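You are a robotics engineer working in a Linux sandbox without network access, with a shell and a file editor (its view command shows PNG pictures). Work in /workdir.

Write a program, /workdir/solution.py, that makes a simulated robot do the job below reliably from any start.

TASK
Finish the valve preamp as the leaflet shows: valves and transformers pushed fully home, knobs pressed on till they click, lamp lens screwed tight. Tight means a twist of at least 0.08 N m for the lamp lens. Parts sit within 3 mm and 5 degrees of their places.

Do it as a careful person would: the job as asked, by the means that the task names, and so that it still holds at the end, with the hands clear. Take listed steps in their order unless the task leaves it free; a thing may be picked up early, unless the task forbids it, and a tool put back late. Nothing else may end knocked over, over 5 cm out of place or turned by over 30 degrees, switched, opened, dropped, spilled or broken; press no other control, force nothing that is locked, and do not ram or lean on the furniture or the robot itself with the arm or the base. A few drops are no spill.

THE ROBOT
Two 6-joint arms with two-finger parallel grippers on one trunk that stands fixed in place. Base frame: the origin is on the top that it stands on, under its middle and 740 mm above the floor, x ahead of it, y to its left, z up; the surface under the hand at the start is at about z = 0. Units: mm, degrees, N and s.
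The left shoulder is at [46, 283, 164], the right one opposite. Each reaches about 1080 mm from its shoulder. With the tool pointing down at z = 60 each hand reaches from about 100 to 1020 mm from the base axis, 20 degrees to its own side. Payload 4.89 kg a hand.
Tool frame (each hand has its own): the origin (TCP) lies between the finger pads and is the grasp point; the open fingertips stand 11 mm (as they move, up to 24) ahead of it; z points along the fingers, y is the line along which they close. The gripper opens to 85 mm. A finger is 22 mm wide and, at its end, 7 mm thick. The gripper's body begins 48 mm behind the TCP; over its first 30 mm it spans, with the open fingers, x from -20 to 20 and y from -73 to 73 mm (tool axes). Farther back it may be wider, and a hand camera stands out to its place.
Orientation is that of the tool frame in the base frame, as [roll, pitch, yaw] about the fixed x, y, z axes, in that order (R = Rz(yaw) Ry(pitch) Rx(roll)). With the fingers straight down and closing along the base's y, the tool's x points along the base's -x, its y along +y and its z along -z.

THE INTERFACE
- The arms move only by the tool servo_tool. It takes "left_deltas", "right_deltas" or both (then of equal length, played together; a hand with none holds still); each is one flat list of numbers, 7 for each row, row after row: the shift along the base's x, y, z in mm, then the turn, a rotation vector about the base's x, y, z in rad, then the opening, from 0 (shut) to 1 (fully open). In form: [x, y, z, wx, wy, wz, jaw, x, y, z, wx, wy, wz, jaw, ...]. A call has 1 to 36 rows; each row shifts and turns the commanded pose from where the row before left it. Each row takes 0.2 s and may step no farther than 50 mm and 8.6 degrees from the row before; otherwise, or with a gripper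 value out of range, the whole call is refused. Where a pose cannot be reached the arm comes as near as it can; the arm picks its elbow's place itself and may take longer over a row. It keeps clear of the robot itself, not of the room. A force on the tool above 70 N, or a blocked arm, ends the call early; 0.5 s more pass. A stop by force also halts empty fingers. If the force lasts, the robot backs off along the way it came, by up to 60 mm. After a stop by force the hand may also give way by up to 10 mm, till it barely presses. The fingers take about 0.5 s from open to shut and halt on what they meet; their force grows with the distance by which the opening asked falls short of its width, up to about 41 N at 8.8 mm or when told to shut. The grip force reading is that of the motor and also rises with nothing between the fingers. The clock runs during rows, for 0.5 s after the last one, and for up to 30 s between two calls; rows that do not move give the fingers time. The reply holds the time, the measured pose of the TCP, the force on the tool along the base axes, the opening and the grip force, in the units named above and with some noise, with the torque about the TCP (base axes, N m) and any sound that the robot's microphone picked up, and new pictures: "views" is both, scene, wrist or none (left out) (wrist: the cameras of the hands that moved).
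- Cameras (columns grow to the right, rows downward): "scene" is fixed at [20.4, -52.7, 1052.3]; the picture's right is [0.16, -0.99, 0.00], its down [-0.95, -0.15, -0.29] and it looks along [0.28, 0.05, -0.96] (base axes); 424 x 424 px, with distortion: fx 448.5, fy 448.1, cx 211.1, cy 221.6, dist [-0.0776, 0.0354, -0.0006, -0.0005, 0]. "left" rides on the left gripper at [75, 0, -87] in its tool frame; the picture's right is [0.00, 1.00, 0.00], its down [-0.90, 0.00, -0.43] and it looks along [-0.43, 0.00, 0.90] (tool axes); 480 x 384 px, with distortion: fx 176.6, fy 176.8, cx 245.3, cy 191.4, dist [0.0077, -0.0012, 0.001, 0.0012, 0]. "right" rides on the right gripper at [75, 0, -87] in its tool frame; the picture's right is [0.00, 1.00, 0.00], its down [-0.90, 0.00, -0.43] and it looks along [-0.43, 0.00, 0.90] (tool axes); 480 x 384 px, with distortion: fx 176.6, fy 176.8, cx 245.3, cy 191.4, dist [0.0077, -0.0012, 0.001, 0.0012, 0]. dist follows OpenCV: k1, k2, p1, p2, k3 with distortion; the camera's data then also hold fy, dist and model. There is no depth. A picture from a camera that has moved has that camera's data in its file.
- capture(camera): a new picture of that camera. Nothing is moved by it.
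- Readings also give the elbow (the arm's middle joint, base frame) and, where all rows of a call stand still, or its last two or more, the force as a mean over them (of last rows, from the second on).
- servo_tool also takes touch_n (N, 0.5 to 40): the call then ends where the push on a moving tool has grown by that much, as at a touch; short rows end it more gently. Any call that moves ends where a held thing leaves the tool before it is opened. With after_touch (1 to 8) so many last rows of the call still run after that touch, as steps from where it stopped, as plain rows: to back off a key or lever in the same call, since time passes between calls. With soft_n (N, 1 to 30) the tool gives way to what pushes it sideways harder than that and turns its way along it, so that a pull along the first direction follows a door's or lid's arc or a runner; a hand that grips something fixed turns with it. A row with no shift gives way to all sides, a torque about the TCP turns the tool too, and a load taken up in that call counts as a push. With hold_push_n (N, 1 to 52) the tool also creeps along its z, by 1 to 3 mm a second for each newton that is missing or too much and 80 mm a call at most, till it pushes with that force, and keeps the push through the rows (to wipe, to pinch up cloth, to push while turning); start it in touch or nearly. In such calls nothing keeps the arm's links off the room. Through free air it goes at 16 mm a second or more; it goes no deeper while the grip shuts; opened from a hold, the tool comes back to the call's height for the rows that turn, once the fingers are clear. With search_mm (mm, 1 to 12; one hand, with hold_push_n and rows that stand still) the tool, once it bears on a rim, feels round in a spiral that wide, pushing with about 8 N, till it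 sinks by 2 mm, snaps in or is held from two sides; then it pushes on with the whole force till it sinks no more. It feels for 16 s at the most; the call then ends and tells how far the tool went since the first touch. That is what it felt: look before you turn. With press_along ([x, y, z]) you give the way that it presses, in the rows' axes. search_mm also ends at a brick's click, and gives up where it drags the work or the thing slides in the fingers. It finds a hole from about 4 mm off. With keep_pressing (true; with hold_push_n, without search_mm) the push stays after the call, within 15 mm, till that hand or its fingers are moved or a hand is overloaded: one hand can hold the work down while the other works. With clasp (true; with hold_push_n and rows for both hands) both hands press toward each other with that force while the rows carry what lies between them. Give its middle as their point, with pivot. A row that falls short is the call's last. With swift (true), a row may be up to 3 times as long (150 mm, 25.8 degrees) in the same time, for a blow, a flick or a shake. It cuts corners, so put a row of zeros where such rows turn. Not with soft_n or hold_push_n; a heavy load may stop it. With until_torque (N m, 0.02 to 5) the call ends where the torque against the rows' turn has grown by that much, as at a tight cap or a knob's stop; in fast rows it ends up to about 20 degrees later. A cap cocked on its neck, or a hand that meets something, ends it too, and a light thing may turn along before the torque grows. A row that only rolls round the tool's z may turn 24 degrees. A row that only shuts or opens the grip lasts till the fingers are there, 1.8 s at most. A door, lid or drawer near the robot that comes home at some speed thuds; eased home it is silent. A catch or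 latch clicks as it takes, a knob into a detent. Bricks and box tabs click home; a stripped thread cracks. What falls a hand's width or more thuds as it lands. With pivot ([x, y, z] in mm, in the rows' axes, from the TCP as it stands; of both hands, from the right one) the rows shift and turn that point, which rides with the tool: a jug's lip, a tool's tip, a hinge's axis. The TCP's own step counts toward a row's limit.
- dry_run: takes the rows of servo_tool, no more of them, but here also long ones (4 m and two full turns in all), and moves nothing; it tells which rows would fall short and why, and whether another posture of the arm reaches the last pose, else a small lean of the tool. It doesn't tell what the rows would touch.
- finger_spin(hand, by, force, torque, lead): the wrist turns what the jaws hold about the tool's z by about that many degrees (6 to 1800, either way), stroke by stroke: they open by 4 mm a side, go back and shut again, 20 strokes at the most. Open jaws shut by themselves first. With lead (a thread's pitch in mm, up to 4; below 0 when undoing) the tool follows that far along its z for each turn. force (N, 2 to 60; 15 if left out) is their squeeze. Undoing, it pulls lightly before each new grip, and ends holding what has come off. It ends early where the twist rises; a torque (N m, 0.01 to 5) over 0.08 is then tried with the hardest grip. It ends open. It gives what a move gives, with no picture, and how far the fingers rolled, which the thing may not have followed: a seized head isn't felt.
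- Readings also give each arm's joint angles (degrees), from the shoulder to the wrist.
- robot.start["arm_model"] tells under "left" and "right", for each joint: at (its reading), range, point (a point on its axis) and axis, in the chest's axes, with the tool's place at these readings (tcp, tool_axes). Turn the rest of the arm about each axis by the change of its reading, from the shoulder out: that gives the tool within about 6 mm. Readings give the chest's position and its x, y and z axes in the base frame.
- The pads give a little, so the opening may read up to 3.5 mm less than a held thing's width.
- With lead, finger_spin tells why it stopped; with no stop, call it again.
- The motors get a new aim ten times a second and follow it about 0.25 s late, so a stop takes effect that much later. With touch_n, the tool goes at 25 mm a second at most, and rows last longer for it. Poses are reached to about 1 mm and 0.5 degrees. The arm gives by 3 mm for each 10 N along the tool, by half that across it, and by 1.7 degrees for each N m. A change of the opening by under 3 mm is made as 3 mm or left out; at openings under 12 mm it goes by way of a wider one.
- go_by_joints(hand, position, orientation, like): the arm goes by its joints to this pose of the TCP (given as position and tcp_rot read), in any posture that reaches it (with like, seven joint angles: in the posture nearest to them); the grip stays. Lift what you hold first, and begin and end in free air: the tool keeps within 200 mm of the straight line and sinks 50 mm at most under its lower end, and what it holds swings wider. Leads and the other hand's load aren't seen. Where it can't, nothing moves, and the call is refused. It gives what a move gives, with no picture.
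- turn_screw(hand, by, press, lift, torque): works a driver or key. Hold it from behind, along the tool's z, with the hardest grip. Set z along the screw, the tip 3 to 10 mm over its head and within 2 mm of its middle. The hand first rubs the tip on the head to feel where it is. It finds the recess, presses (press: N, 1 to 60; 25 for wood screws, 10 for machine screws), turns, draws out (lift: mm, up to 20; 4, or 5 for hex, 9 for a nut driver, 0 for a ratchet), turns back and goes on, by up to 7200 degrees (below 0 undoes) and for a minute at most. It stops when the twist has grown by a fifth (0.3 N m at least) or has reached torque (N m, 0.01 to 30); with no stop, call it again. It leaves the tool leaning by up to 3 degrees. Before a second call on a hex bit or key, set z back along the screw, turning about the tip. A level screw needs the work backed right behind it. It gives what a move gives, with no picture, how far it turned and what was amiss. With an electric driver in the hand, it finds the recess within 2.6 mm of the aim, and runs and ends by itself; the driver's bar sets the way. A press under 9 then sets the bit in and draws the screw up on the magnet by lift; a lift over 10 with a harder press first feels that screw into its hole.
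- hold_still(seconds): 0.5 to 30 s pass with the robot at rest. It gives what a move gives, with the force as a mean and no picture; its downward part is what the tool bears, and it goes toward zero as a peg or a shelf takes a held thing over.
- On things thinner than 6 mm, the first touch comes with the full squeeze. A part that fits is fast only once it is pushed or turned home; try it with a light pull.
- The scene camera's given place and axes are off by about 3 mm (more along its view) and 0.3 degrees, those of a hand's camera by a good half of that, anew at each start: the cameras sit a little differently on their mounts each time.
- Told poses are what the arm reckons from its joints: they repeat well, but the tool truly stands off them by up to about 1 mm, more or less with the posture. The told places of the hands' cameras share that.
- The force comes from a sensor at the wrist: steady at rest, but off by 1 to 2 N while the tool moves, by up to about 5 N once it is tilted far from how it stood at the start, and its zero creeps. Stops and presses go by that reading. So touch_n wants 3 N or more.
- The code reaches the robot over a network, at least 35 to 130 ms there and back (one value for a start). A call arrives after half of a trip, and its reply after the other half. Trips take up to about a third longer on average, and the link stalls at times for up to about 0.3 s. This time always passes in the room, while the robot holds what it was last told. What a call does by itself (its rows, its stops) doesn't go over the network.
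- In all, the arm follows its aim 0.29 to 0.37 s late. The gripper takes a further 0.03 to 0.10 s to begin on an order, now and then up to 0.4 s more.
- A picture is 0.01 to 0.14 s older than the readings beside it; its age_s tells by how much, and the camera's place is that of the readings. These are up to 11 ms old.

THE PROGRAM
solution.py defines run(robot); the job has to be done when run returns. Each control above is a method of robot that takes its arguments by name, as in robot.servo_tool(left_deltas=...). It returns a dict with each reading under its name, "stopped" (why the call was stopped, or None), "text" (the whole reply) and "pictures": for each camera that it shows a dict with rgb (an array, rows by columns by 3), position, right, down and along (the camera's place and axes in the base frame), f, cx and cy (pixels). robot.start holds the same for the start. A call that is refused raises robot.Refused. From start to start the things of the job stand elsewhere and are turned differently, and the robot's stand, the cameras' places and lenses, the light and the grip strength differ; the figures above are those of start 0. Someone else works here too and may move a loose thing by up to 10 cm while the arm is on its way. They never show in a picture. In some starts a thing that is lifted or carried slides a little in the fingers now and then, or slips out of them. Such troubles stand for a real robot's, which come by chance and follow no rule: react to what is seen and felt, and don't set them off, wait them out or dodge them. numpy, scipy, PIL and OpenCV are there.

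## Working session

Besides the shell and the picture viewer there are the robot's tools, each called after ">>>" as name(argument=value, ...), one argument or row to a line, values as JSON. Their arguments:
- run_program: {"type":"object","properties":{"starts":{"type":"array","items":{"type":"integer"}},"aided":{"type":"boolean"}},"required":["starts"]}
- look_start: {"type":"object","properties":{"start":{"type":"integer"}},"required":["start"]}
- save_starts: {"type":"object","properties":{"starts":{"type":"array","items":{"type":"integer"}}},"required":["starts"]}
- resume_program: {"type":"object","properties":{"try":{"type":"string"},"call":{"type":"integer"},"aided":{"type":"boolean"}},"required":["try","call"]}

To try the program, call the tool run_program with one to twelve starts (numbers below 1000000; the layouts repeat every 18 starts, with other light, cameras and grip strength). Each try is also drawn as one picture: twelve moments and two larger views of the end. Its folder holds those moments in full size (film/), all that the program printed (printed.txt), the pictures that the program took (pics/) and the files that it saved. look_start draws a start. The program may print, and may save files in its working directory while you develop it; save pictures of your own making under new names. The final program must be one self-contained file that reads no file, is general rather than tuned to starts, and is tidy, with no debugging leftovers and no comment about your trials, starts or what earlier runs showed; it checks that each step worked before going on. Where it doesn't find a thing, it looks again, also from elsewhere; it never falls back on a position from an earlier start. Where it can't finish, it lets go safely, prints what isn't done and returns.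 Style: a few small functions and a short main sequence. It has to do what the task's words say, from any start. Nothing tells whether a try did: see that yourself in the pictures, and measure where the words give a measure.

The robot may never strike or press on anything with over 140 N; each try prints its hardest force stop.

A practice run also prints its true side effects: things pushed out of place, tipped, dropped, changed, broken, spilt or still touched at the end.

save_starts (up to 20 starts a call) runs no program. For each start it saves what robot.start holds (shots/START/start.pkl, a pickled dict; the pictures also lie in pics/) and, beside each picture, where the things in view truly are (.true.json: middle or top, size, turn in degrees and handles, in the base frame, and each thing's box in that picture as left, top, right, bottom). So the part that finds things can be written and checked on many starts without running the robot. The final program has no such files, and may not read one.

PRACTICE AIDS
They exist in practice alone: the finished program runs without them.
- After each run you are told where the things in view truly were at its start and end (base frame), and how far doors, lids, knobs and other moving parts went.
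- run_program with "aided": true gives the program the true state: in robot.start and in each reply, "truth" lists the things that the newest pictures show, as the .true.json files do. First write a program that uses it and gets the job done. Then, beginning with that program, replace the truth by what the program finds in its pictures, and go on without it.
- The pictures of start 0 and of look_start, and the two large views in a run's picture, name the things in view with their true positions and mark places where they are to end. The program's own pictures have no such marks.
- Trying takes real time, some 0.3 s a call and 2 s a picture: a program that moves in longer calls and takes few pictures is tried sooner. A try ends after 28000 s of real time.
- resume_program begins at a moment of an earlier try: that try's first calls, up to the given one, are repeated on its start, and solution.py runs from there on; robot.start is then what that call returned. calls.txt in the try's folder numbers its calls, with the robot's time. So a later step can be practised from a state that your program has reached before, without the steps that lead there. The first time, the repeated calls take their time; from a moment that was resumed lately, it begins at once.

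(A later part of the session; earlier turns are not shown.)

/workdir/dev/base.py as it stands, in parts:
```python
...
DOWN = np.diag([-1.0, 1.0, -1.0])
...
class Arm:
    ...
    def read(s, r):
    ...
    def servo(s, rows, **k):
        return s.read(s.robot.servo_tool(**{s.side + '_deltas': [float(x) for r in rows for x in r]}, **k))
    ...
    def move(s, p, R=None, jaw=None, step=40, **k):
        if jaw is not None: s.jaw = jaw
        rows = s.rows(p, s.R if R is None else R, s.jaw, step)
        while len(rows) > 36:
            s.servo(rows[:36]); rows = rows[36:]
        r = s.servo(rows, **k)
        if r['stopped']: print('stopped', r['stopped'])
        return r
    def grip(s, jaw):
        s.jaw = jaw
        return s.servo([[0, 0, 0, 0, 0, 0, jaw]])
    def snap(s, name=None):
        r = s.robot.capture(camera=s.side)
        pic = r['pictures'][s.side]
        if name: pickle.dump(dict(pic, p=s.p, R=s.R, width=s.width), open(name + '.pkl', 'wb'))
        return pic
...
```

```bash
cd /workdir; ls -R runs/003_start0 | head -70; head -c 1200 runs/003_start0/printed.txt; head -5 runs/003_start0/calls.txt; cat > dev/show.py <<'E'
import sys,pickle,numpy as np,cv2
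from PIL import Image
def load(f):
    if f.endswith('.pkl'): return pickle.load(open(f,'rb'))['rgb']
    return np.array(Image.open(f).convert('RGB'))
def mont(ims,cols,scale=1,out='pics/v.png',crop=None):
    if crop: ims=[i[crop[1]:crop[3],crop[0]:crop[2]] for i in ims]
    ims=[cv2.resize(np.ascontiguousarray(i),None,fx=scale,fy=scale,interpolation=cv2.INTER_CUBIC) for i in ims]
    h=max(i.shape[0] for i in ims);w=max(i.shape[1] for i in ims)
    rows=(len(ims)+cols-1)//cols
    W=np.zeros((rows*h,cols*w,3),np.uint8)
    for k,i in enumerate(ims):
        if i.ndim==2: i=np.dstack([i]*3)
        W[k//cols*h:k//cols*h+i.shape[0],k%cols*w:k%cols*w+i.shape[1]]=i
    Image.fromarray(W).save(out)
if __name__=='__main__':
    out,cols,scale=sys.argv[1],int(sys.argv[2]),float(sys.argv[3])
    fs=sys.argv[4:];crop=None
    if ',' in fs[0]: crop=[int(x) for x in fs[0].split(',')];fs=fs[1:]
    mont([load(f) for f in fs],cols,scale,out,crop)
E
```

```text
runs/003_start0:
calls.txt
ch0.pkl
ch1.pkl
ch2.pkl
ch3.pkl
ch4.pkl
film
film.png
leaf0.pkl
leaf1.pkl
leaf2.pkl
leaf3.pkl
leaf4.pkl
leaf5.pkl
leaf6.pkl
pics
printed.txt
pt0.pkl
pt1.pkl
pt2.pkl
solution.py

runs/003_start0/film:
00_0s.png
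01_5s.png
02_5s.png
03_11s.png
04_16s.png
05_16s.png
06_22s.png
07_22s.png
08_27s.png
09_31s.png
10_31s.png
11_31s.png

runs/003_start0/pics:
000_left.json
000_left.png
000_right.json
000_right.png
000_scene.json
000_scene.png
003_left.json
003_left.png
006_left.json
006_left.png
008_left.json
008_left.png
010_left.json
010_left.png
013_left.json
013_left.png
015_left.json
015_left.png
017_left.json
017_left.png
021_left.json
021_left.png
023_left.json
023_left.png
025_left.json
025_left.png
028_left.json
028_left.png
030_left.json
030_left.png
034_left.json
034_left.png
time_s: 3.4
left_position: [544.0, 90.0, 253.6]
left_tcp_rot: [179.6, 24.7, -179.9]
left_contact_force: [-1.2, 0.1, 1.1]
left_moment: [-0.05, -0.09, -0.03]
left_width: 85.1
left_grasp_force: 0.0
left_joint angles: [25.6, 4.7, 0.0, 108.2, 135.2, 100.8, 23.6]
left_elbow: [88.1, 399.0, 588.1]
right_position: [449.8, -399.8, 359.9]
right_tcp_rot: [-179.9, -0.1, -179.9]
right_contact_force: [0.5, 0.1, -0.7]
right_moment: [-0.01, 0.08, 0.01]
right_width: 85.1
right_grasp_force: 0.0
right_joint angles: [-17.0, -16.9, 0.0, 102.3, 85.3, 90.1, -17.1]
right_elbow: [-56.1, -377.0, 570.9]
left joints allow a turn about the tool's z of: [190.0, -150.0]
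chest position: [0.1, -0.0, 164.0]
chest axes: [[1.0, 0.0, 0.0], [0.0, 1.0, 0.0], [0.0, 0.0, 1.0]]
time_s: 5.1
left_position: [595.6, 220.1, 242.8]
left_tcp_rot: [-179.6, 25.4, -179.8]
left_contact_force: [-0.6, 0.3, 0.6]
left_moment: [-0.04, -0.04, -0.01]
left_width: 85.1
left_grasp_force: 0.1
left_joint angles: [8.3, 1.6, 0.0, 114.0, 140.8, 93.2, 7.6]
left_elbow: [71.0, 411.1, 589.0]
right_position: [449.9, -399.8, 359.9]
right_tcp_rot: [-180.0, -0.1, -179.9]
right_contact_force: [0.6, 0.0, -0.6]
right_moment: [0.0, 0.09, 0.01]
right_width: 85.11 1.7 s servo_tool
2 3.4 s servo_tool
3 3.5 s capture
4 5.1 s servo_tool
5 5.2 s capture
```

```bash
cd /workdir; python3 -c "
import sys; sys.path.insert(0,'dev')
from show import *
d='runs/003_start0/'
mont([load(d+f'leaf{i}.pkl')[::-1,::-1] for i in (0,1,2,3)],2,2,'pics/v.png')
mont([load(d+f'leaf{i}.pkl')[::-1,::-1] for i in (4,5,6)],2,2,'pics/v2.png')
mont([load(d+f'ch{i}.pkl')[::-1,::-1] for i in (0,1,2,4)],2,2,'pics/v3.png')
mont([load(d+f'pt{i}.pkl')[::-1,::-1] for i in (0,1,2)],2,2,'pics/v4.png')
"
```

```text
(no output)
```

View /workdir/pics/v.png

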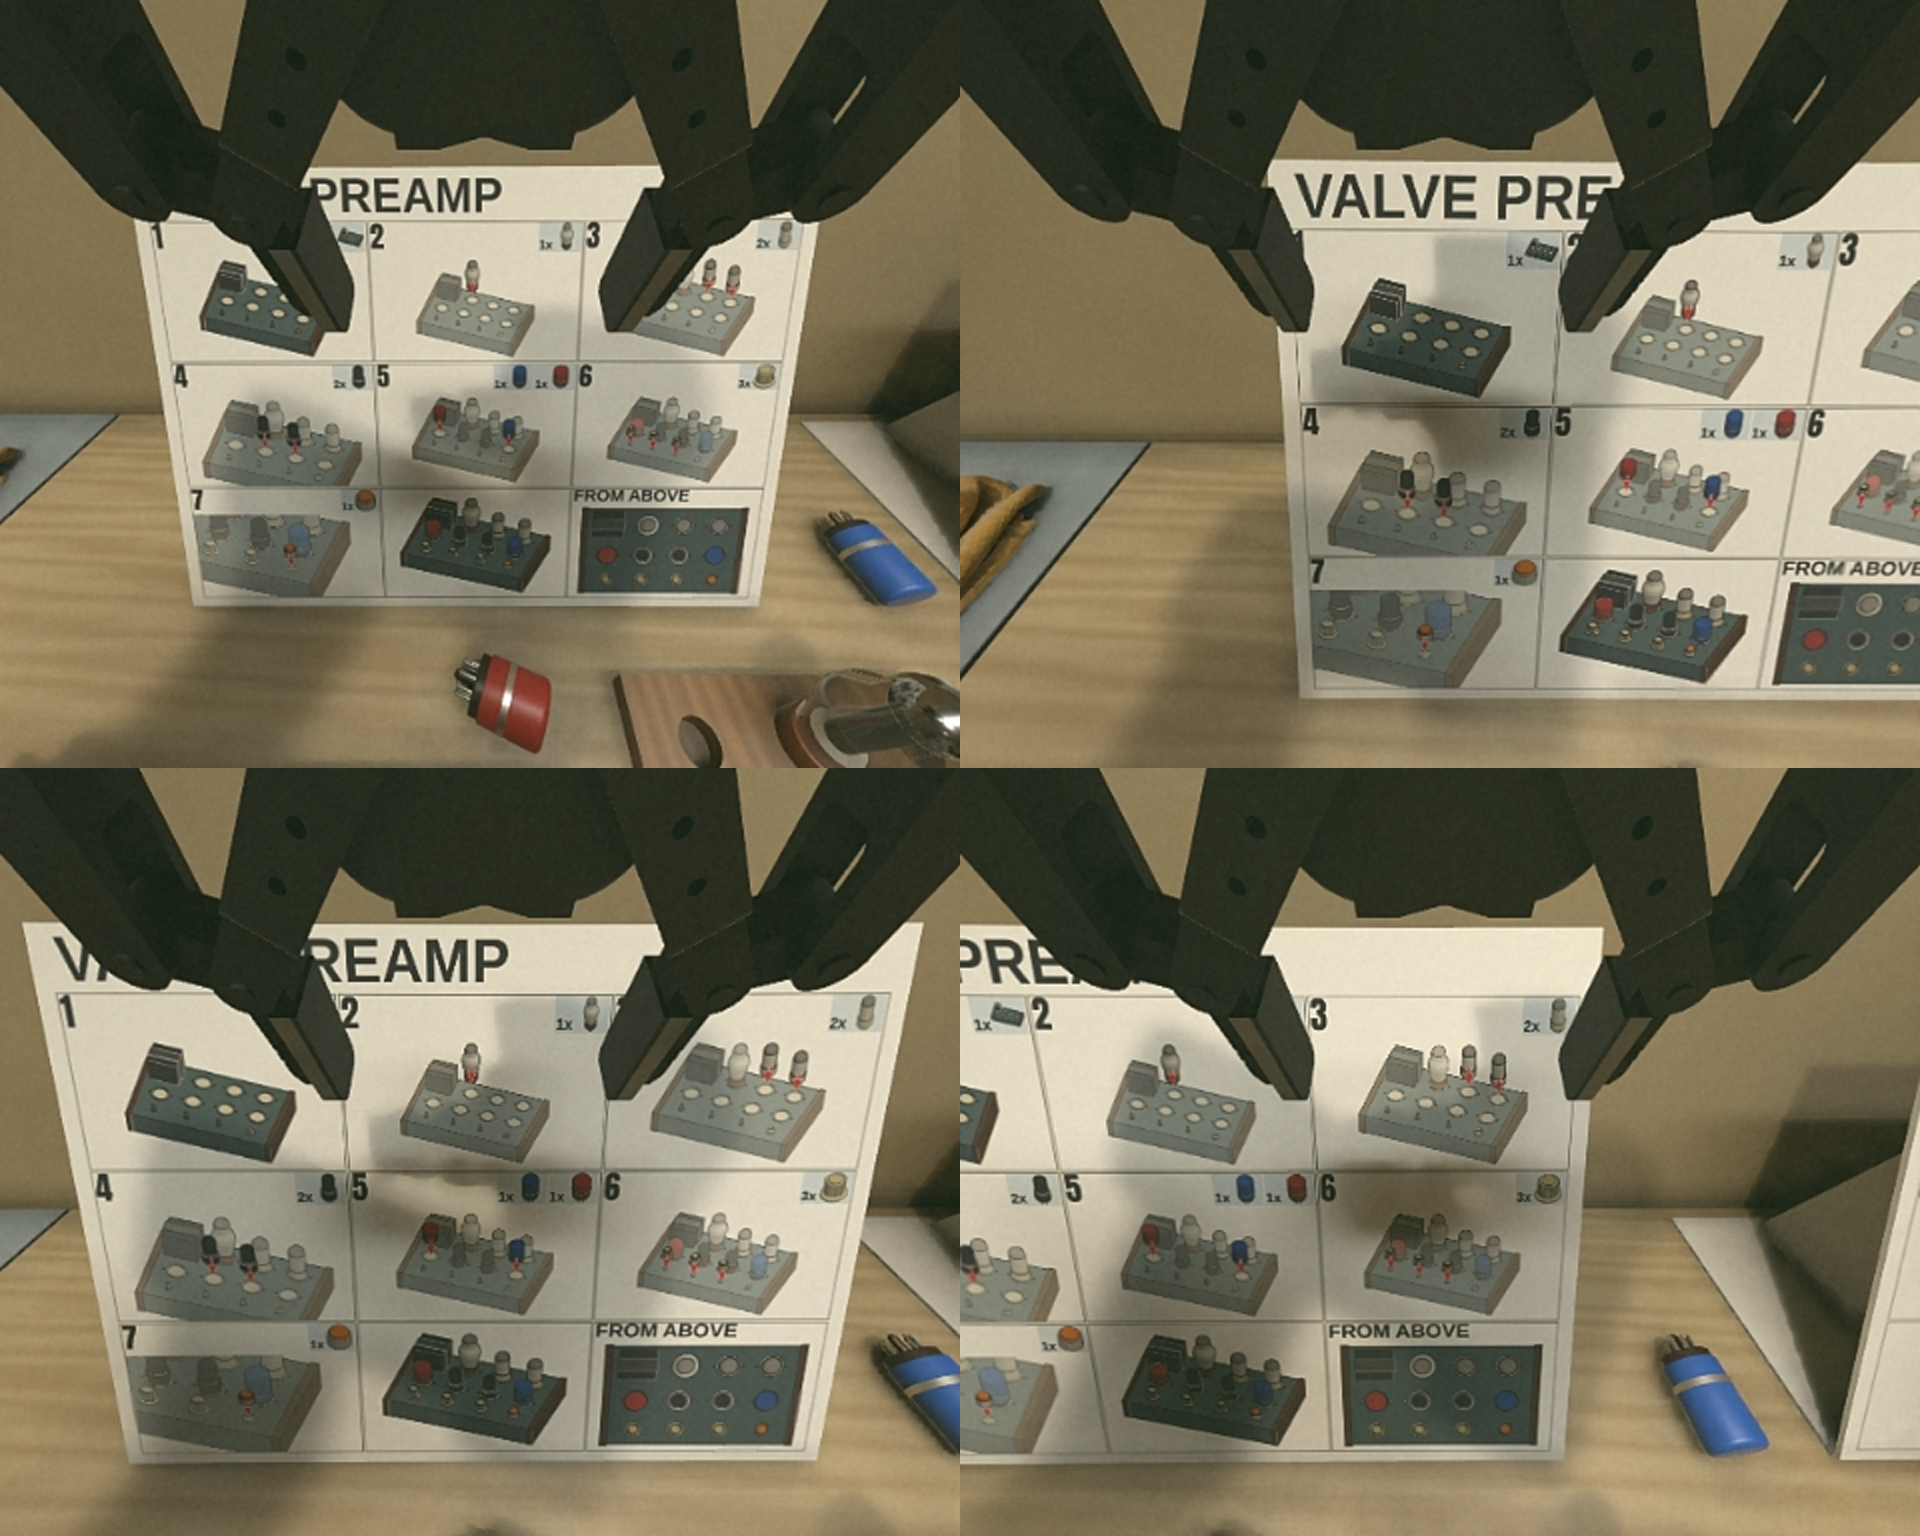

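View /workdir/pics/v3.png

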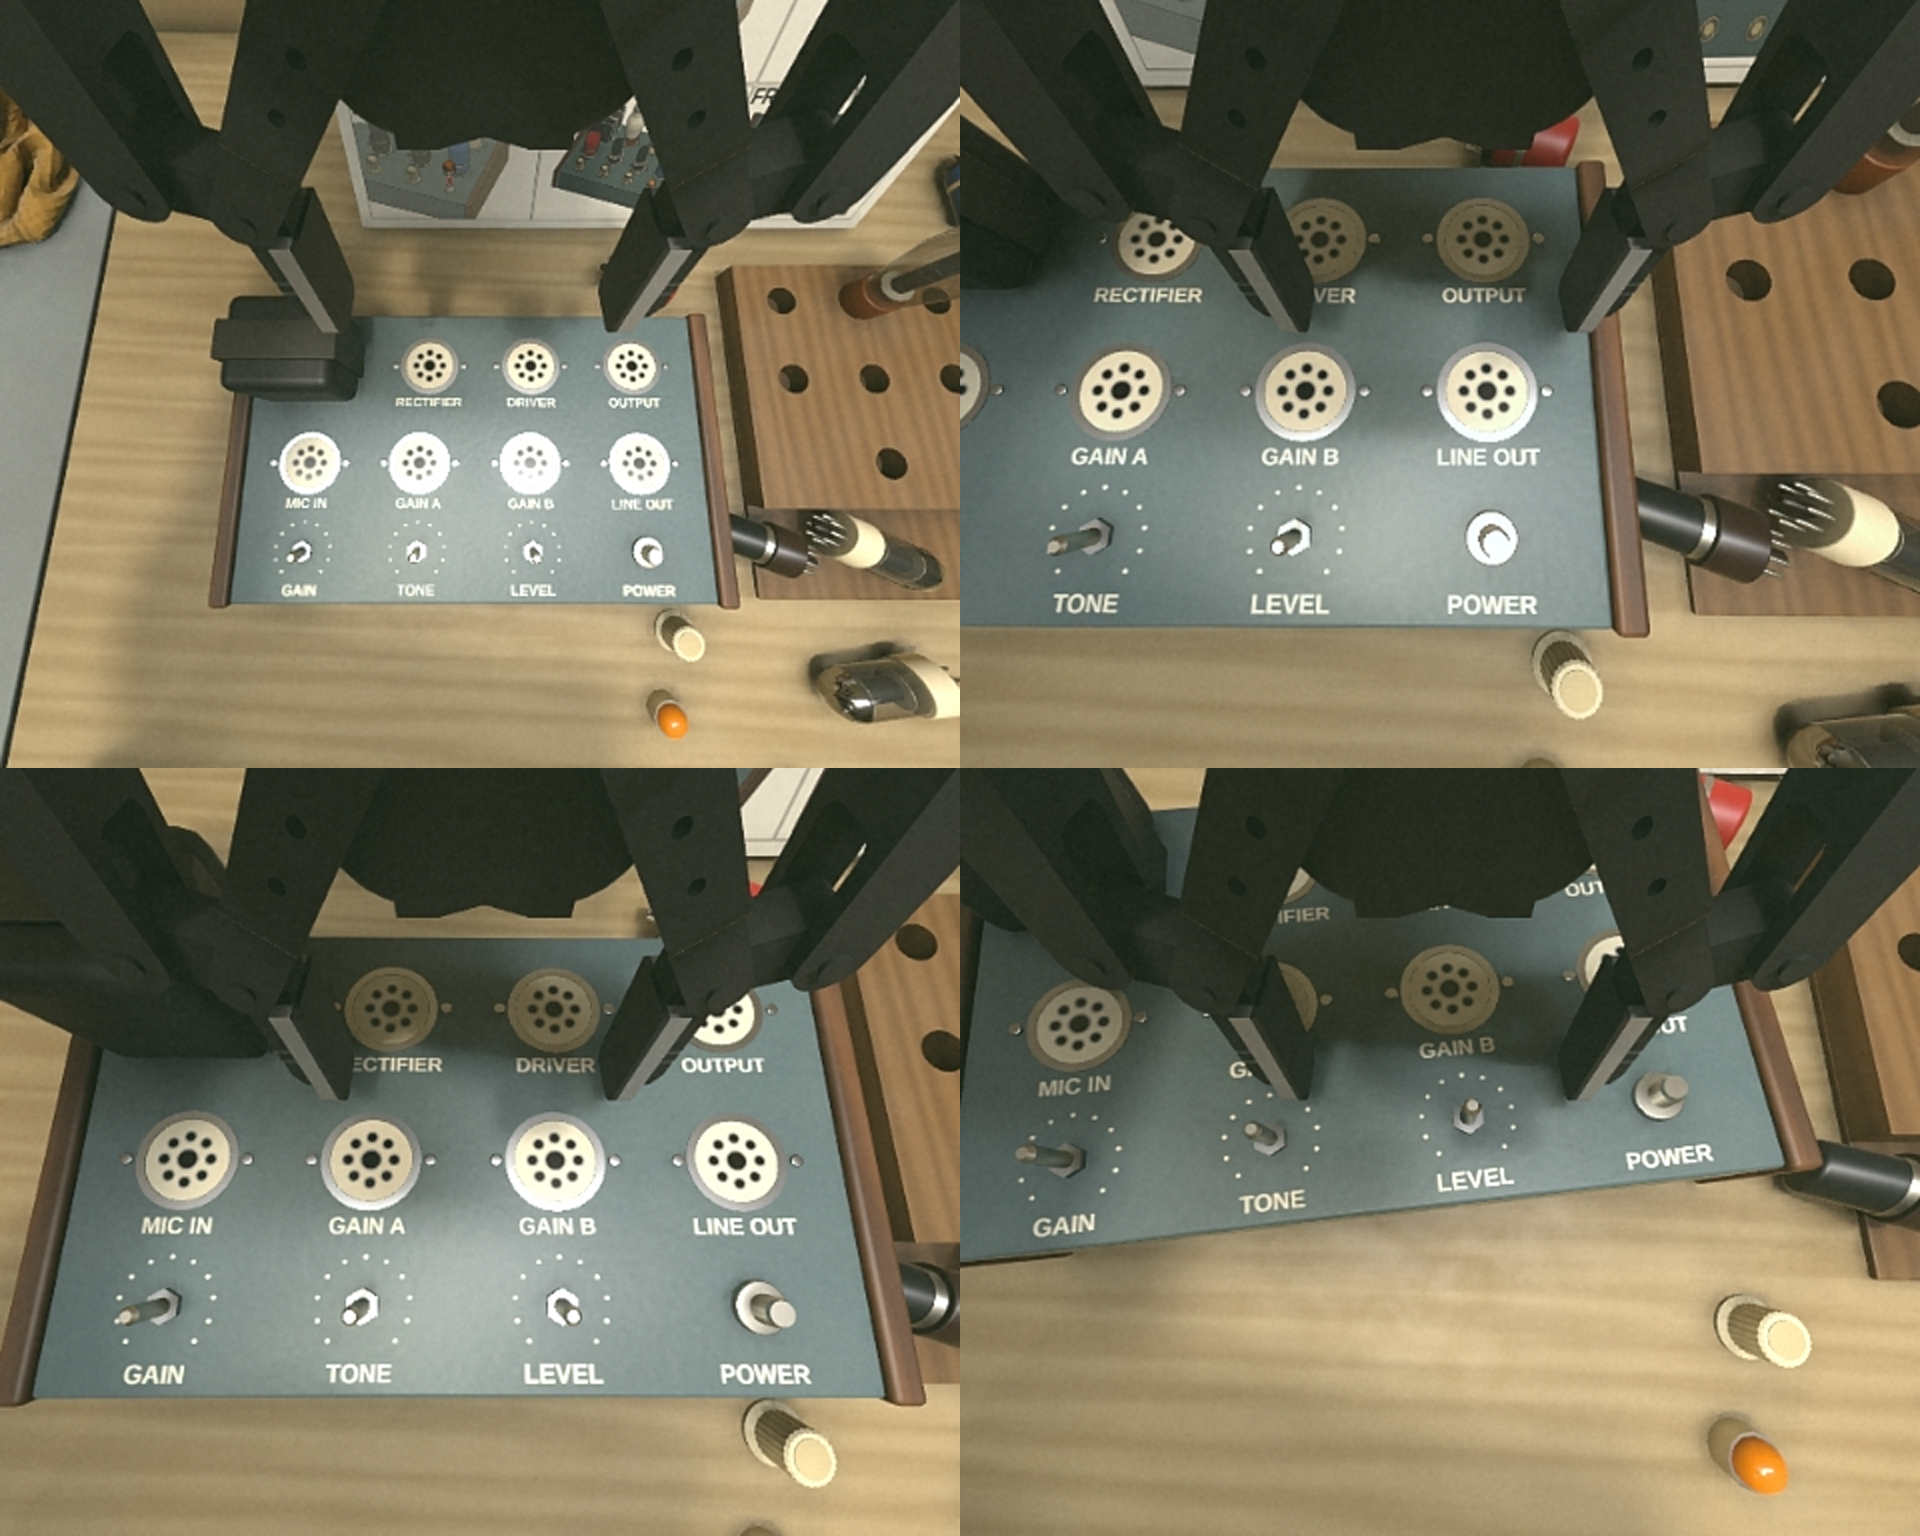

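View /workdir/pics/v4.png

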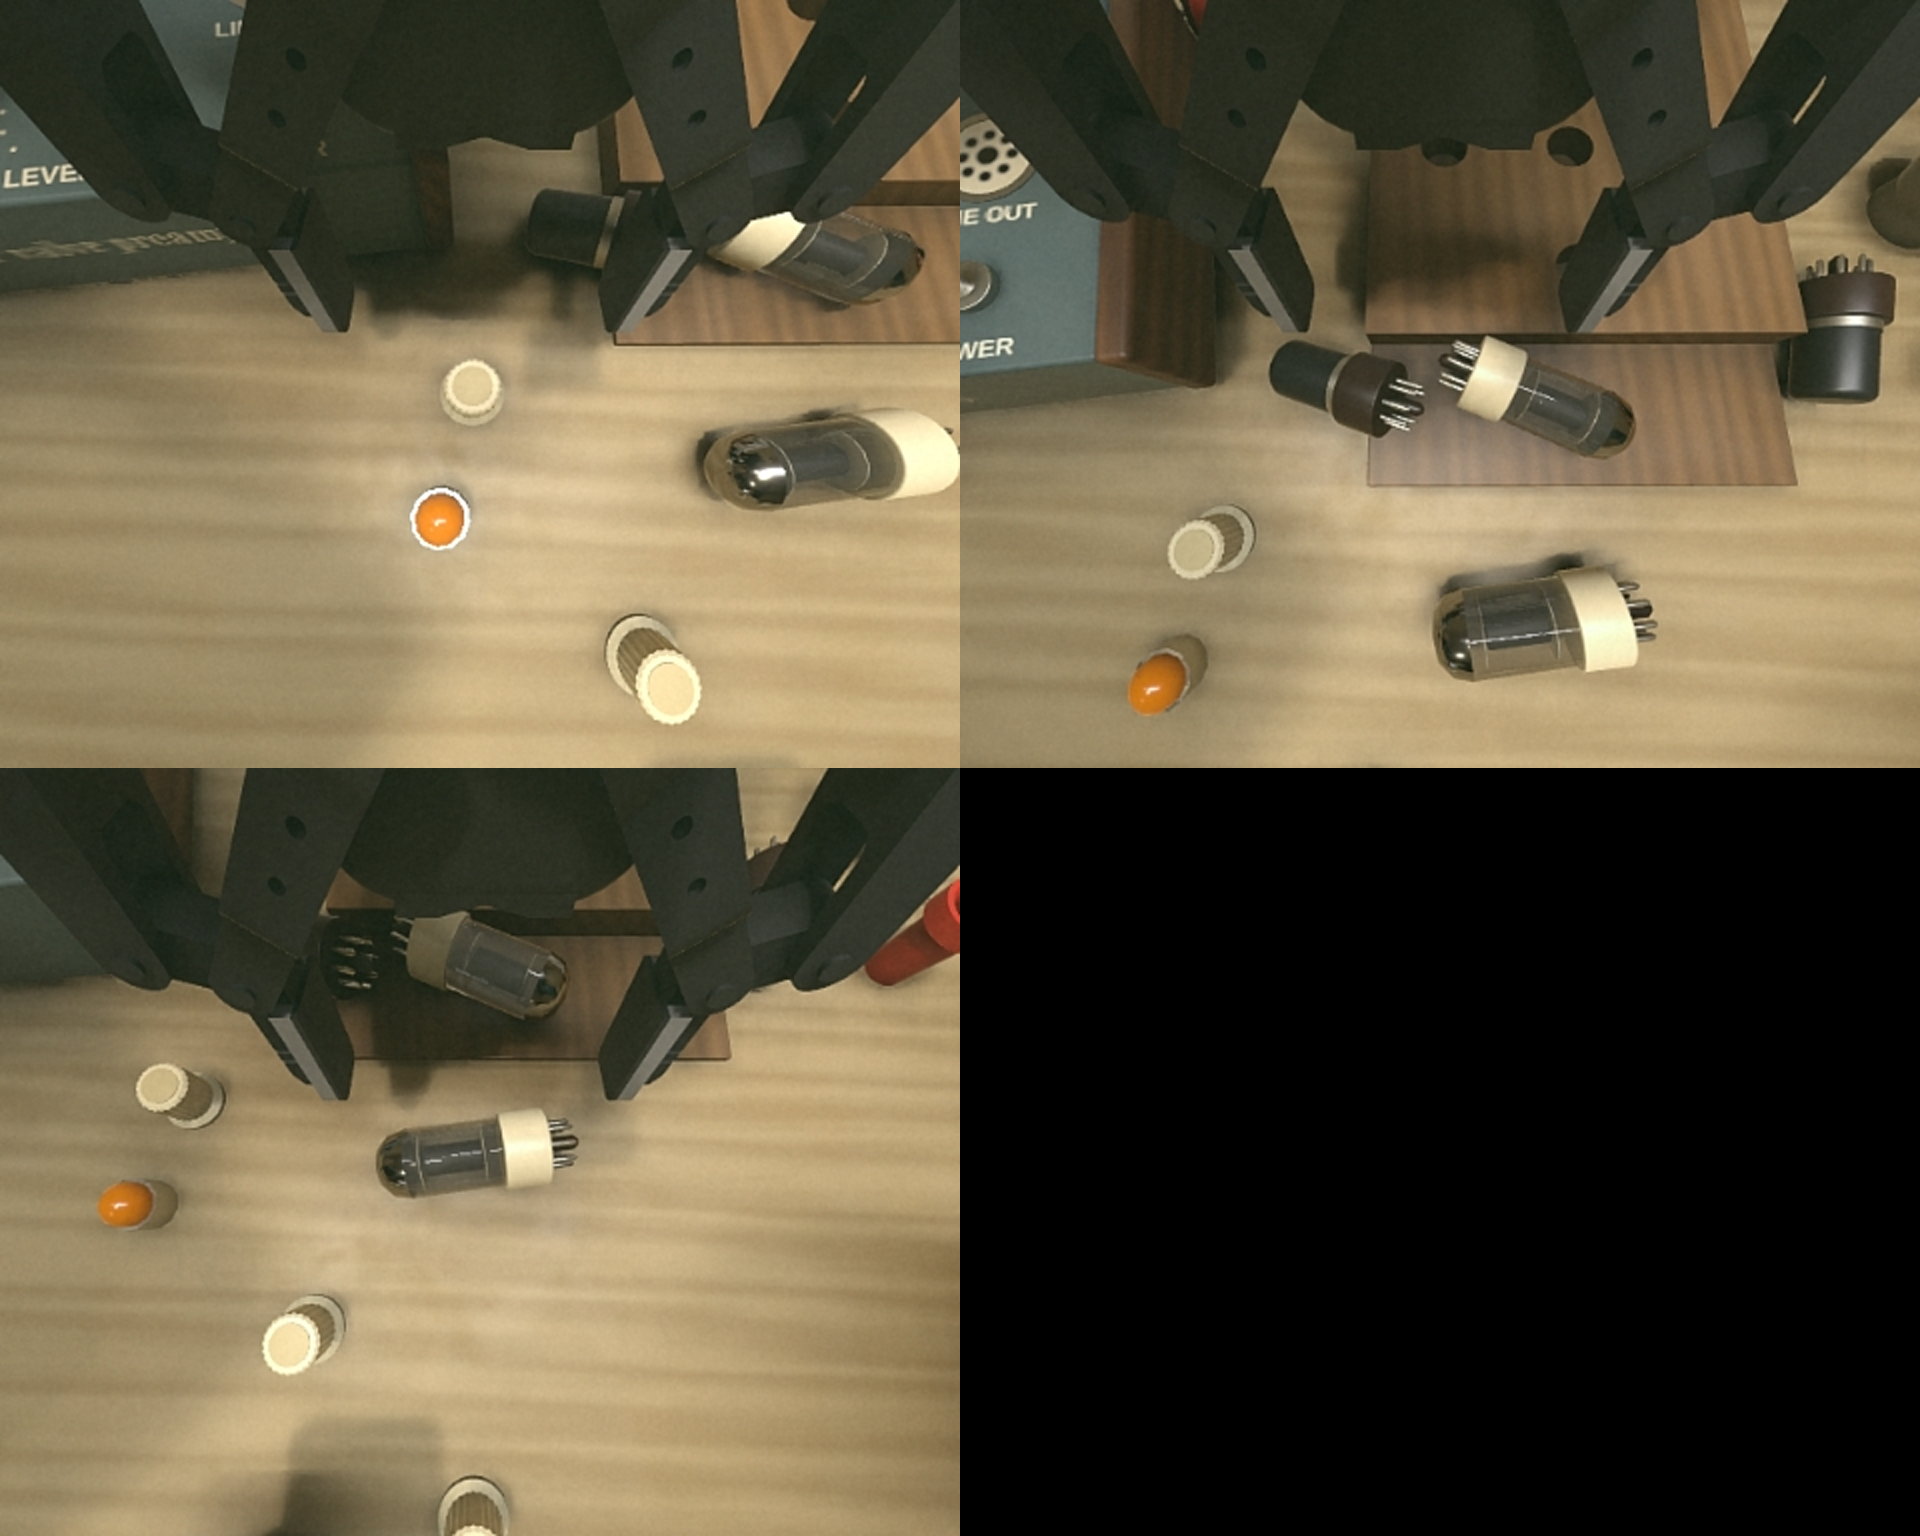

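```bash
cd /workdir; cat > dev/cam.py <<'E'
import numpy as np, cv2, pickle
from scipy.spatial.transform import Rotation as Rot
class View:
    def __init__(s, pic):
        s.rgb = pic['rgb']; s.c = np.array(pic['position'], float)
        s.A = np.array([pic['right'], pic['down'], pic['along']], float)
        s.K = np.array([[pic['f'], 0, pic['cx']], [0, pic.get('fy', pic['f']), pic['cy']], [0, 0, 1]])
        s.dist = np.array(pic.get('dist', np.zeros(5)), float); s.pic = pic
    def px(s, P):
        q = (np.asarray(P, float) - s.c) @ s.A.T
        x, y = q[..., 0] / q[..., 2], q[..., 1] / q[..., 2]
        k1, k2, p1, p2, k3 = s.dist; r = x * x + y * y; g = 1 + r * (k1 + r * (k2 + r * k3))
        return np.stack([s.K[0, 0] * (x * g + 2 * p1 * x * y + p2 * (r + 2 * x * x)) + s.K[0, 2], s.K[1, 1] * (y * g + p1 * (r + 2 * y * y) + 2 * p2 * x * y) + s.K[1, 2]], -1)
    def ray(s, uv):
        n = cv2.undistortPoints(np.array(uv, float).reshape(-1, 1, 2), s.K, s.dist).reshape(-1, 2)
        d = np.c_[n, np.ones(len(n))] @ s.A
        return (d / np.linalg.norm(d, axis=1, keepdims=True)).reshape(np.shape(uv)[:-1] + (3,))
    def hit(s, uv, z):
        d = s.ray(uv); return s.c + d * ((z - s.c[2]) / d[..., 2:])
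    def ortho(s, x0, x1, y0, y1, z, res=0.5):
        X, Y = np.meshgrid(np.arange(x1, x0, -res), np.arange(y1, y0, -res), indexing='ij')
        uv = s.px(np.stack([X, Y, np.full_like(X, z)], -1)).astype(np.float32)
        return cv2.remap(s.rgb, uv[..., 0], uv[..., 1], cv2.INTER_CUBIC)
def lv(f): return View(pickle.load(open(f, 'rb')))
def tri(vs, uvs):
    A = np.zeros((3, 3)); b = np.zeros(3)
    for v, uv in zip(vs, uvs):
        d = v.ray(uv); M = np.eye(3) - np.outer(d, d); A += M; b += M @ v.c
    P = np.linalg.solve(A, b)
    return P, [np.round(v.px(P) - uv, 1) for v, uv in zip(vs, uvs)]
E
python3 - <<'E'
import sys; sys.path.insert(0,'dev')
from cam import *
np.set_printoptions(precision=1,suppress=True)
d='runs/003_start0/'
V=[lv(d+f'ch{i}.pkl') for i in (0,1,2,4)]
def U(k,x,y):
    x-= (k%2)*960; y-=(k//2)*768
    return np.array([479-(x-0.5)/2,383-(y-0.5)/2])
pts={'rect':{0:(429,366),1:(1156,239),2:(391,1008)},'driver':{0:(530,366),1:(1320,239),2:(553,1008)},'out':{0:(631,366),1:(1482,239)},
'mic':{0:(310,463),2:(187,1158),3:(1079,1023)},'A':{0:(419,463),1:(1121,390),2:(371,1159)},'B':{0:(530,463),1:(1305,390),2:(555,1159),3:(1449,988)},'line':{0:(639,463),1:(1487,390),2:(736,1160)},
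'gain top':{2:(123,1318),3:(1023,1153),0:(291,557)},'tone top':{1:(1054,544),2:(351,1318),3:(1251,1130)},'level top':{1:(1279,545),2:(573,1318),3:(1473,1105)},'power top':{1:(1496,545),2:(784,1318),3:(1675,1084)},
'cheek FR top':{0:(739,607),1:(1648,635),2:(925,1404)},'deck FR':{0:(720,603),1:(1616,627),2:(886,1397)},'deck BR':{0:(688,316),1:(1578,167)},'cheekBR':{0:(704,315),1:(1603,162)},
'deck FL':{0:(230,604),2:(33,1397)}}
for n,o in pts.items():
    P,e=tri([V[k] for k in o],[U(k,*o[k]) for k in o]); print(n,P,e)
for v in V: print(v.c,v.pic['p'])
E
```

```text
rect [404.5 231.5  53.9] [array([-0.2,  0.2]), array([ 0.3, -0.1]), array([ 0.1, -0.3])]
driver [404.9 164.7  53.3] [array([-0.1,  0.3]), array([ 0.4, -0.1]), array([-0.2, -0.5])]
out [404.6  97.9  53.6] [array([-0.1,  0.1]), array([ 0.1, -0.2])]
mic [337.3 305.   66.1] [array([ 4.8, -4.1]), array([14.6, -4.3]), array([-27.1,   6. ])]
A [342.  236.7  53.2] [array([-0.1,  0.3]), array([ 0.3, -0.1]), array([-0. , -0.4])]
B [342.9 175.3  64.1] [array([5.7, 0.6]), array([17.8,  3.6]), array([8.5, 3.3]), array([-33.3,  -8.9])]
line [342.   97.5  52.8] [array([-0. ,  0.2]), array([ 0.1, -0.2]), array([-0.1, -0.1])]
gain top [290.2 302.5  80.1] [array([14.1, -5.6]), array([-24.5,   7.2]), array([ 3.1, -3.9])]
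tone top [291.5 242.6  72. ] [array([17.2, -0.6]), array([12.6,  1.3]), array([-25.9,  -6.6])]
level top [295.5 175.5  73.8] [array([18.9,  6.2]), array([11.8,  7.8]), array([-27.7, -13.4])]
power top [299.8 114.7  79.6] [array([25.5, 11.6]), array([ 8.6, 13.1]), array([-37.1, -15.3])]
cheek FR top [259.2  46.1  53.5] [array([-0. , -0.2]), array([0. , 0.1]), array([0. , 0.2])]
deck FR [259.7  54.6  49.6] [array([ 0.1, -0.2]), array([-0.1, -0.1]), array([0.1, 0.4])]
deck BR [440.2  54.9  50.9] [array([-0.,  0.]), array([ 0.1, -0.1])]
cheekBR [439.9  45.7  53.7] [array([-0.2,  0.1]), array([ 0.3, -0.2])]
deck FL [260.6 346.   52.1] [array([-0.1,  0.4]), array([ 0.3, -0.6])]
[351.6 205.8 281.7] [400.5 205.9 177.1]
[320.2 118.7 185.7] [369.7 119.6  81.2]
[320.5 200.2 185.9] [370.  200.3  81.6]
[269.9 205.3 175.6] [319.7 205.5  71.4]
```

```bash
cd /workdir; python3 - <<'E'
import sys; sys.path.insert(0,'dev')
from cam import *
np.set_printoptions(precision=3,suppress=True)
d='runs/003_start0/'
for n in ['ch0','ch1','ch2','ch3','ch4','pt0','pt1','pt2']:
    v=lv(d+n+'.pkl'); R=v.pic['R']
    print(n,v.c,v.pic['age_s'],Rot.from_matrix(R).as_euler('xyz',degrees=True),R.T@(v.c-v.pic['p']), Rot.from_matrix(R.T@v.A.T).as_euler('xyz',degrees=True))
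E
cat runs/003_start0/calls.txt | tr '\n' ';'
```

```text
ch0 [351.6 205.8 281.7] 0.043 [-179.9  -15.4 -179.9] [ 74.922  -0.168 -87.858] [-25.548   0.12   89.988]
ch1 [320.2 118.7 185.7] 0.04 [ 179.4  -15.1 -179.8] [ 75.016   0.194 -87.999] [-25.517  -0.088  89.986]
ch2 [320.5 200.2 185.9] 0.027 [-179.7  -15.  -180. ] [ 74.808  -0.56  -87.933] [-25.518   0.151  89.969]
ch3 [320.5 265.2 191.3] 0.023 [179.8 -14.9 179.2] [ 74.761   0.715 -88.035] [-25.459  -0.063  89.935]
ch4 [269.9 205.3 175.6] 0.043 [-179.9  -14.8 -179.3] [ 74.764   0.255 -88.023] [-25.478  -0.074  90.031]
pt0 [200.7  61.3 150.6] 0.033 [-179.7  -15.2  179.7] [ 75.074   0.081 -87.893] [-25.535  -0.065  90.031]
pt1 [259.5 -30.  165.6] 0.02 [-179.9  -14.7  179.8] [ 74.924   0.172 -87.761] [-25.566  -0.044  90.046]
pt2 [170.5 -70.  161.1] 0.017 [ 179.8  -15.1 -179.7] [ 75.085   0.266 -87.874] [-25.488  -0.057  89.992]
1 1.7 s servo_tool;2 3.4 s servo_tool;3 3.5 s capture;4 5.1 s servo_tool;5 5.2 s capture;6 6.7 s servo_tool;7 6.8 s capture;8 8.4 s servo_tool;9 8.5 s capture;10 10.6 s servo_tool;11 10.8 s capture;12 12.3 s servo_tool;13 12.4 s capture;14 14.1 s servo_tool;15 14.2 s capture;16 16.2 s servo_tool;17 17.7 s servo_tool;18 17.8 s capture;19 19.4 s servo_tool;20 19.5 s capture;21 20.8 s servo_tool;22 20.9 s capture;23 22.1 s servo_tool;24 22.2 s capture;25 23.5 s servo_tool;26 23.6 s capture;27 25.6 s servo_tool;28 27.5 s servo_tool;29 27.6 s capture;30 28.9 s servo_tool;31 29.1 s capture;32 30.4 s servo_tool;33 30.5 s capture;34 30.6 s capture;
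```

View /workdir/runs/003_start0/film.png

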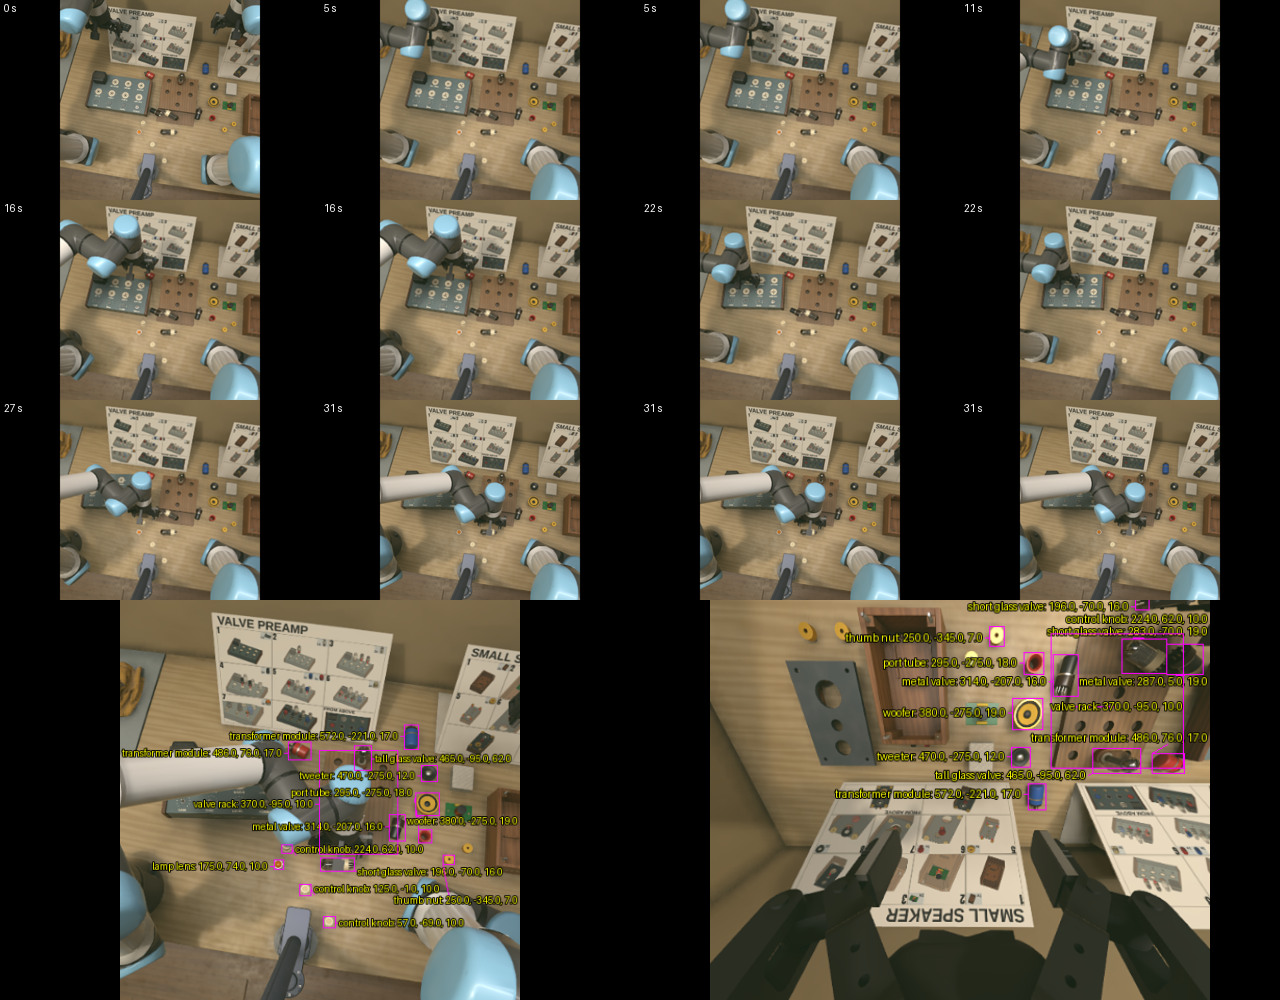

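```bash
cd /workdir; python3 - <<'E'
import sys; sys.path.insert(0,'dev')
from cam import *
from show import *
np.set_printoptions(precision=1,suppress=True)
d='runs/003_start0/'
V=[lv(d+f'ch{i}.pkl') for i in (0,1,2,4)]
def U(k,x,y):
    x-= (k%2)*960; y-=(k//2)*768
    return np.array([479-(x-0.5)/2,383-(y-0.5)/2])
pts={'mic':{0:(310,463),2:(187,1158)},'B':{0:(530,463),1:(1305,390),2:(555,1159)},
'gain top':{2:(123,1318),0:(291,557)},'tone top':{1:(1054,544),2:(351,1318)},'level top':{1:(1279,545),2:(573,1318)},'power top':{1:(1496,545),2:(784,1318)},
'rackhole1':{0:(793,379),1:(1748,280)},'rackhole2':{0:(875,379),1:(1871,279)},'rackhole3':{0:(891,464),1:(1900,404)}}
for n,o in pts.items():
    P,e=tri([V[k] for k in o],[U(k,*o[k]) for k in o]); print(n,P,e)
mont([V[0].ortho(240,460,30,380,50,0.4),V[2].ortho(240,460,30,380,53,0.4)],2,1,'pics/v.png')
E
```

```text
mic [341.9 304.1  55.7] [array([-0.1,  0.2]), array([ 0.3, -0.2])]
B [342.  166.7  53.5] [array([0. , 0.3]), array([ 0.2, -0. ]), array([-0.2, -0.4])]
gain top [290.7 304.4  70. ] [array([-0.3,  0.6]), array([ 0.1, -0.3])]
tone top [290.4 236.   68.5] [array([ 0.4, -1. ]), array([-0.1,  1. ])]
level top [289.8 166.7  66.9] [array([ 0.1, -0.8]), array([0.1, 0.8])]
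power top [289.1  97.6  63.7] [array([-0. , -0.8]), array([0.3, 0.8])]
rackhole1 [401.9 -37.1  21.9] [array([-0.2, -0. ]), array([ 0.3, -0.1])]
rackhole2 [401.8 -96.7  22.3] [array([0.3, 0. ]), array([-0.4,  0. ])]
rackhole3 [340.2 -94.2  23.8] [array([0.2, 0. ]), array([-0.2, -0.1])]
```

View /workdir/pics/v.png

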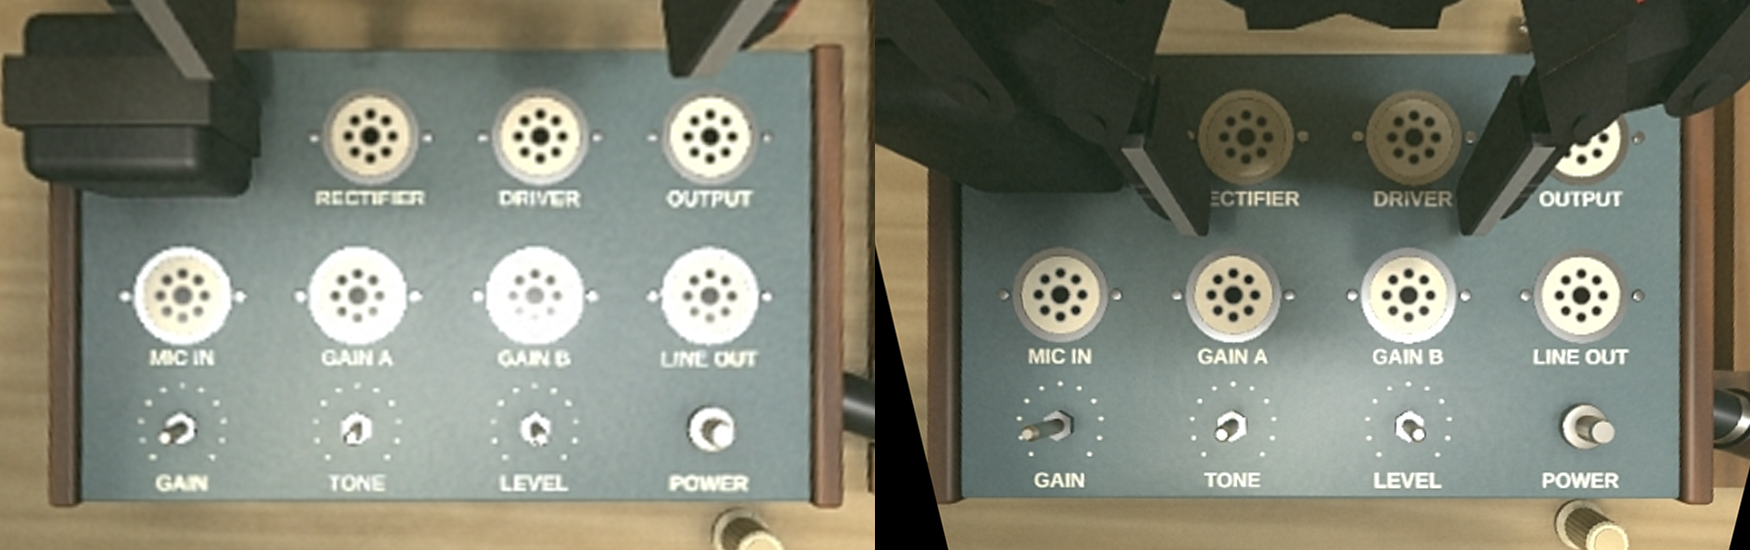

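```bash
cd /workdir; python3 - <<'E'
s=open('dev/base.py').read()
s=s.replace("""        r = s.servo(rows, **k)
        if r['stopped']: print('stopped', r['stopped'])
        return r
""","""        if not k and len(rows) < 35: rows = rows + [[0, 0, 0, 0, 0, 0, s.jaw]] * 2
        r = s.servo(rows, **k)
        if r['stopped'] and not k: print('stopped', r['stopped'])
        return r
    def st(s, tag=''):
        extra = [l for l in s.r['text'].split('\\n') if not l.startswith(('left', 'right', 'chest', 'time_s'))]
        print(tag, s.p, np.round(Rot.from_matrix(s.R).as_euler('xyz', degrees=True), 1), 'F', s.f, 'M', s.m, 'w', s.width, s.r[s.side + '_grasp_force'], extra, 't', s.r['time_s'])
    def truth(s, *names):
        r = s.robot.capture(camera='scene')
        for t in r.get('truth', []):
            if any(n in t['name'] for n in names): print('   T', t['name'], t['centre'], t['yaw'], t['tilt'], t['foot_top_z'])
""")
open('dev/base.py','w').write(s)
E
cat dev/base.py > solution.py; cat >> solution.py <<'E'

def run(robot):
    L = Arm(robot, 'left'); A = Arm(robot, 'right')
    L.move([380, 520, 330], DOWN)
    A.move([465, -95, 200], DOWN, jaw=0.75); A.snap('a0'); A.st('above')
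    A.move([465, -95, 94], step=15); A.st('down')
    A.grip(0); A.st('grip'); A.snap('a1')
    A.move([465, -95, 175], step=15); A.st('up'); A.truth('tall')
    A.move([405, 232, 175], step=30); A.move([405, 232, 148]); A.st('over'); A.snap('a2'); A.truth('tall')
    for dx, dy in [(0, 0), (2, 0), (4, 0), (-2, 0), (-4, 0), (0, 2), (0, 4), (0, -2), (0, -4), (0, 7)]:
        A.move([405 + dx, 232 + dy, 147])
        A.move([405 + dx, 232 + dy, 125], step=1, touch_n=3); A.st(f'touch {dx} {dy}')
        A.move([A.p[0], A.p[1], 147])
    A.truth('tall', 'chassis')
    A.move([405, 232, 144])
    for k in range(16):
        A.servo([[0, 0, -1.5, 0, 0, 0, 0], [0] * 7, [0] * 7]); A.st(f'push {k}')
        if A.f[2] > 45: break
    A.snap('a3'); A.truth('tall', 'chassis')
    A.grip(0.75); A.st('open'); A.move([405, 232, 230]); A.truth('tall', 'chassis')
E
```

```text
(no output)
```

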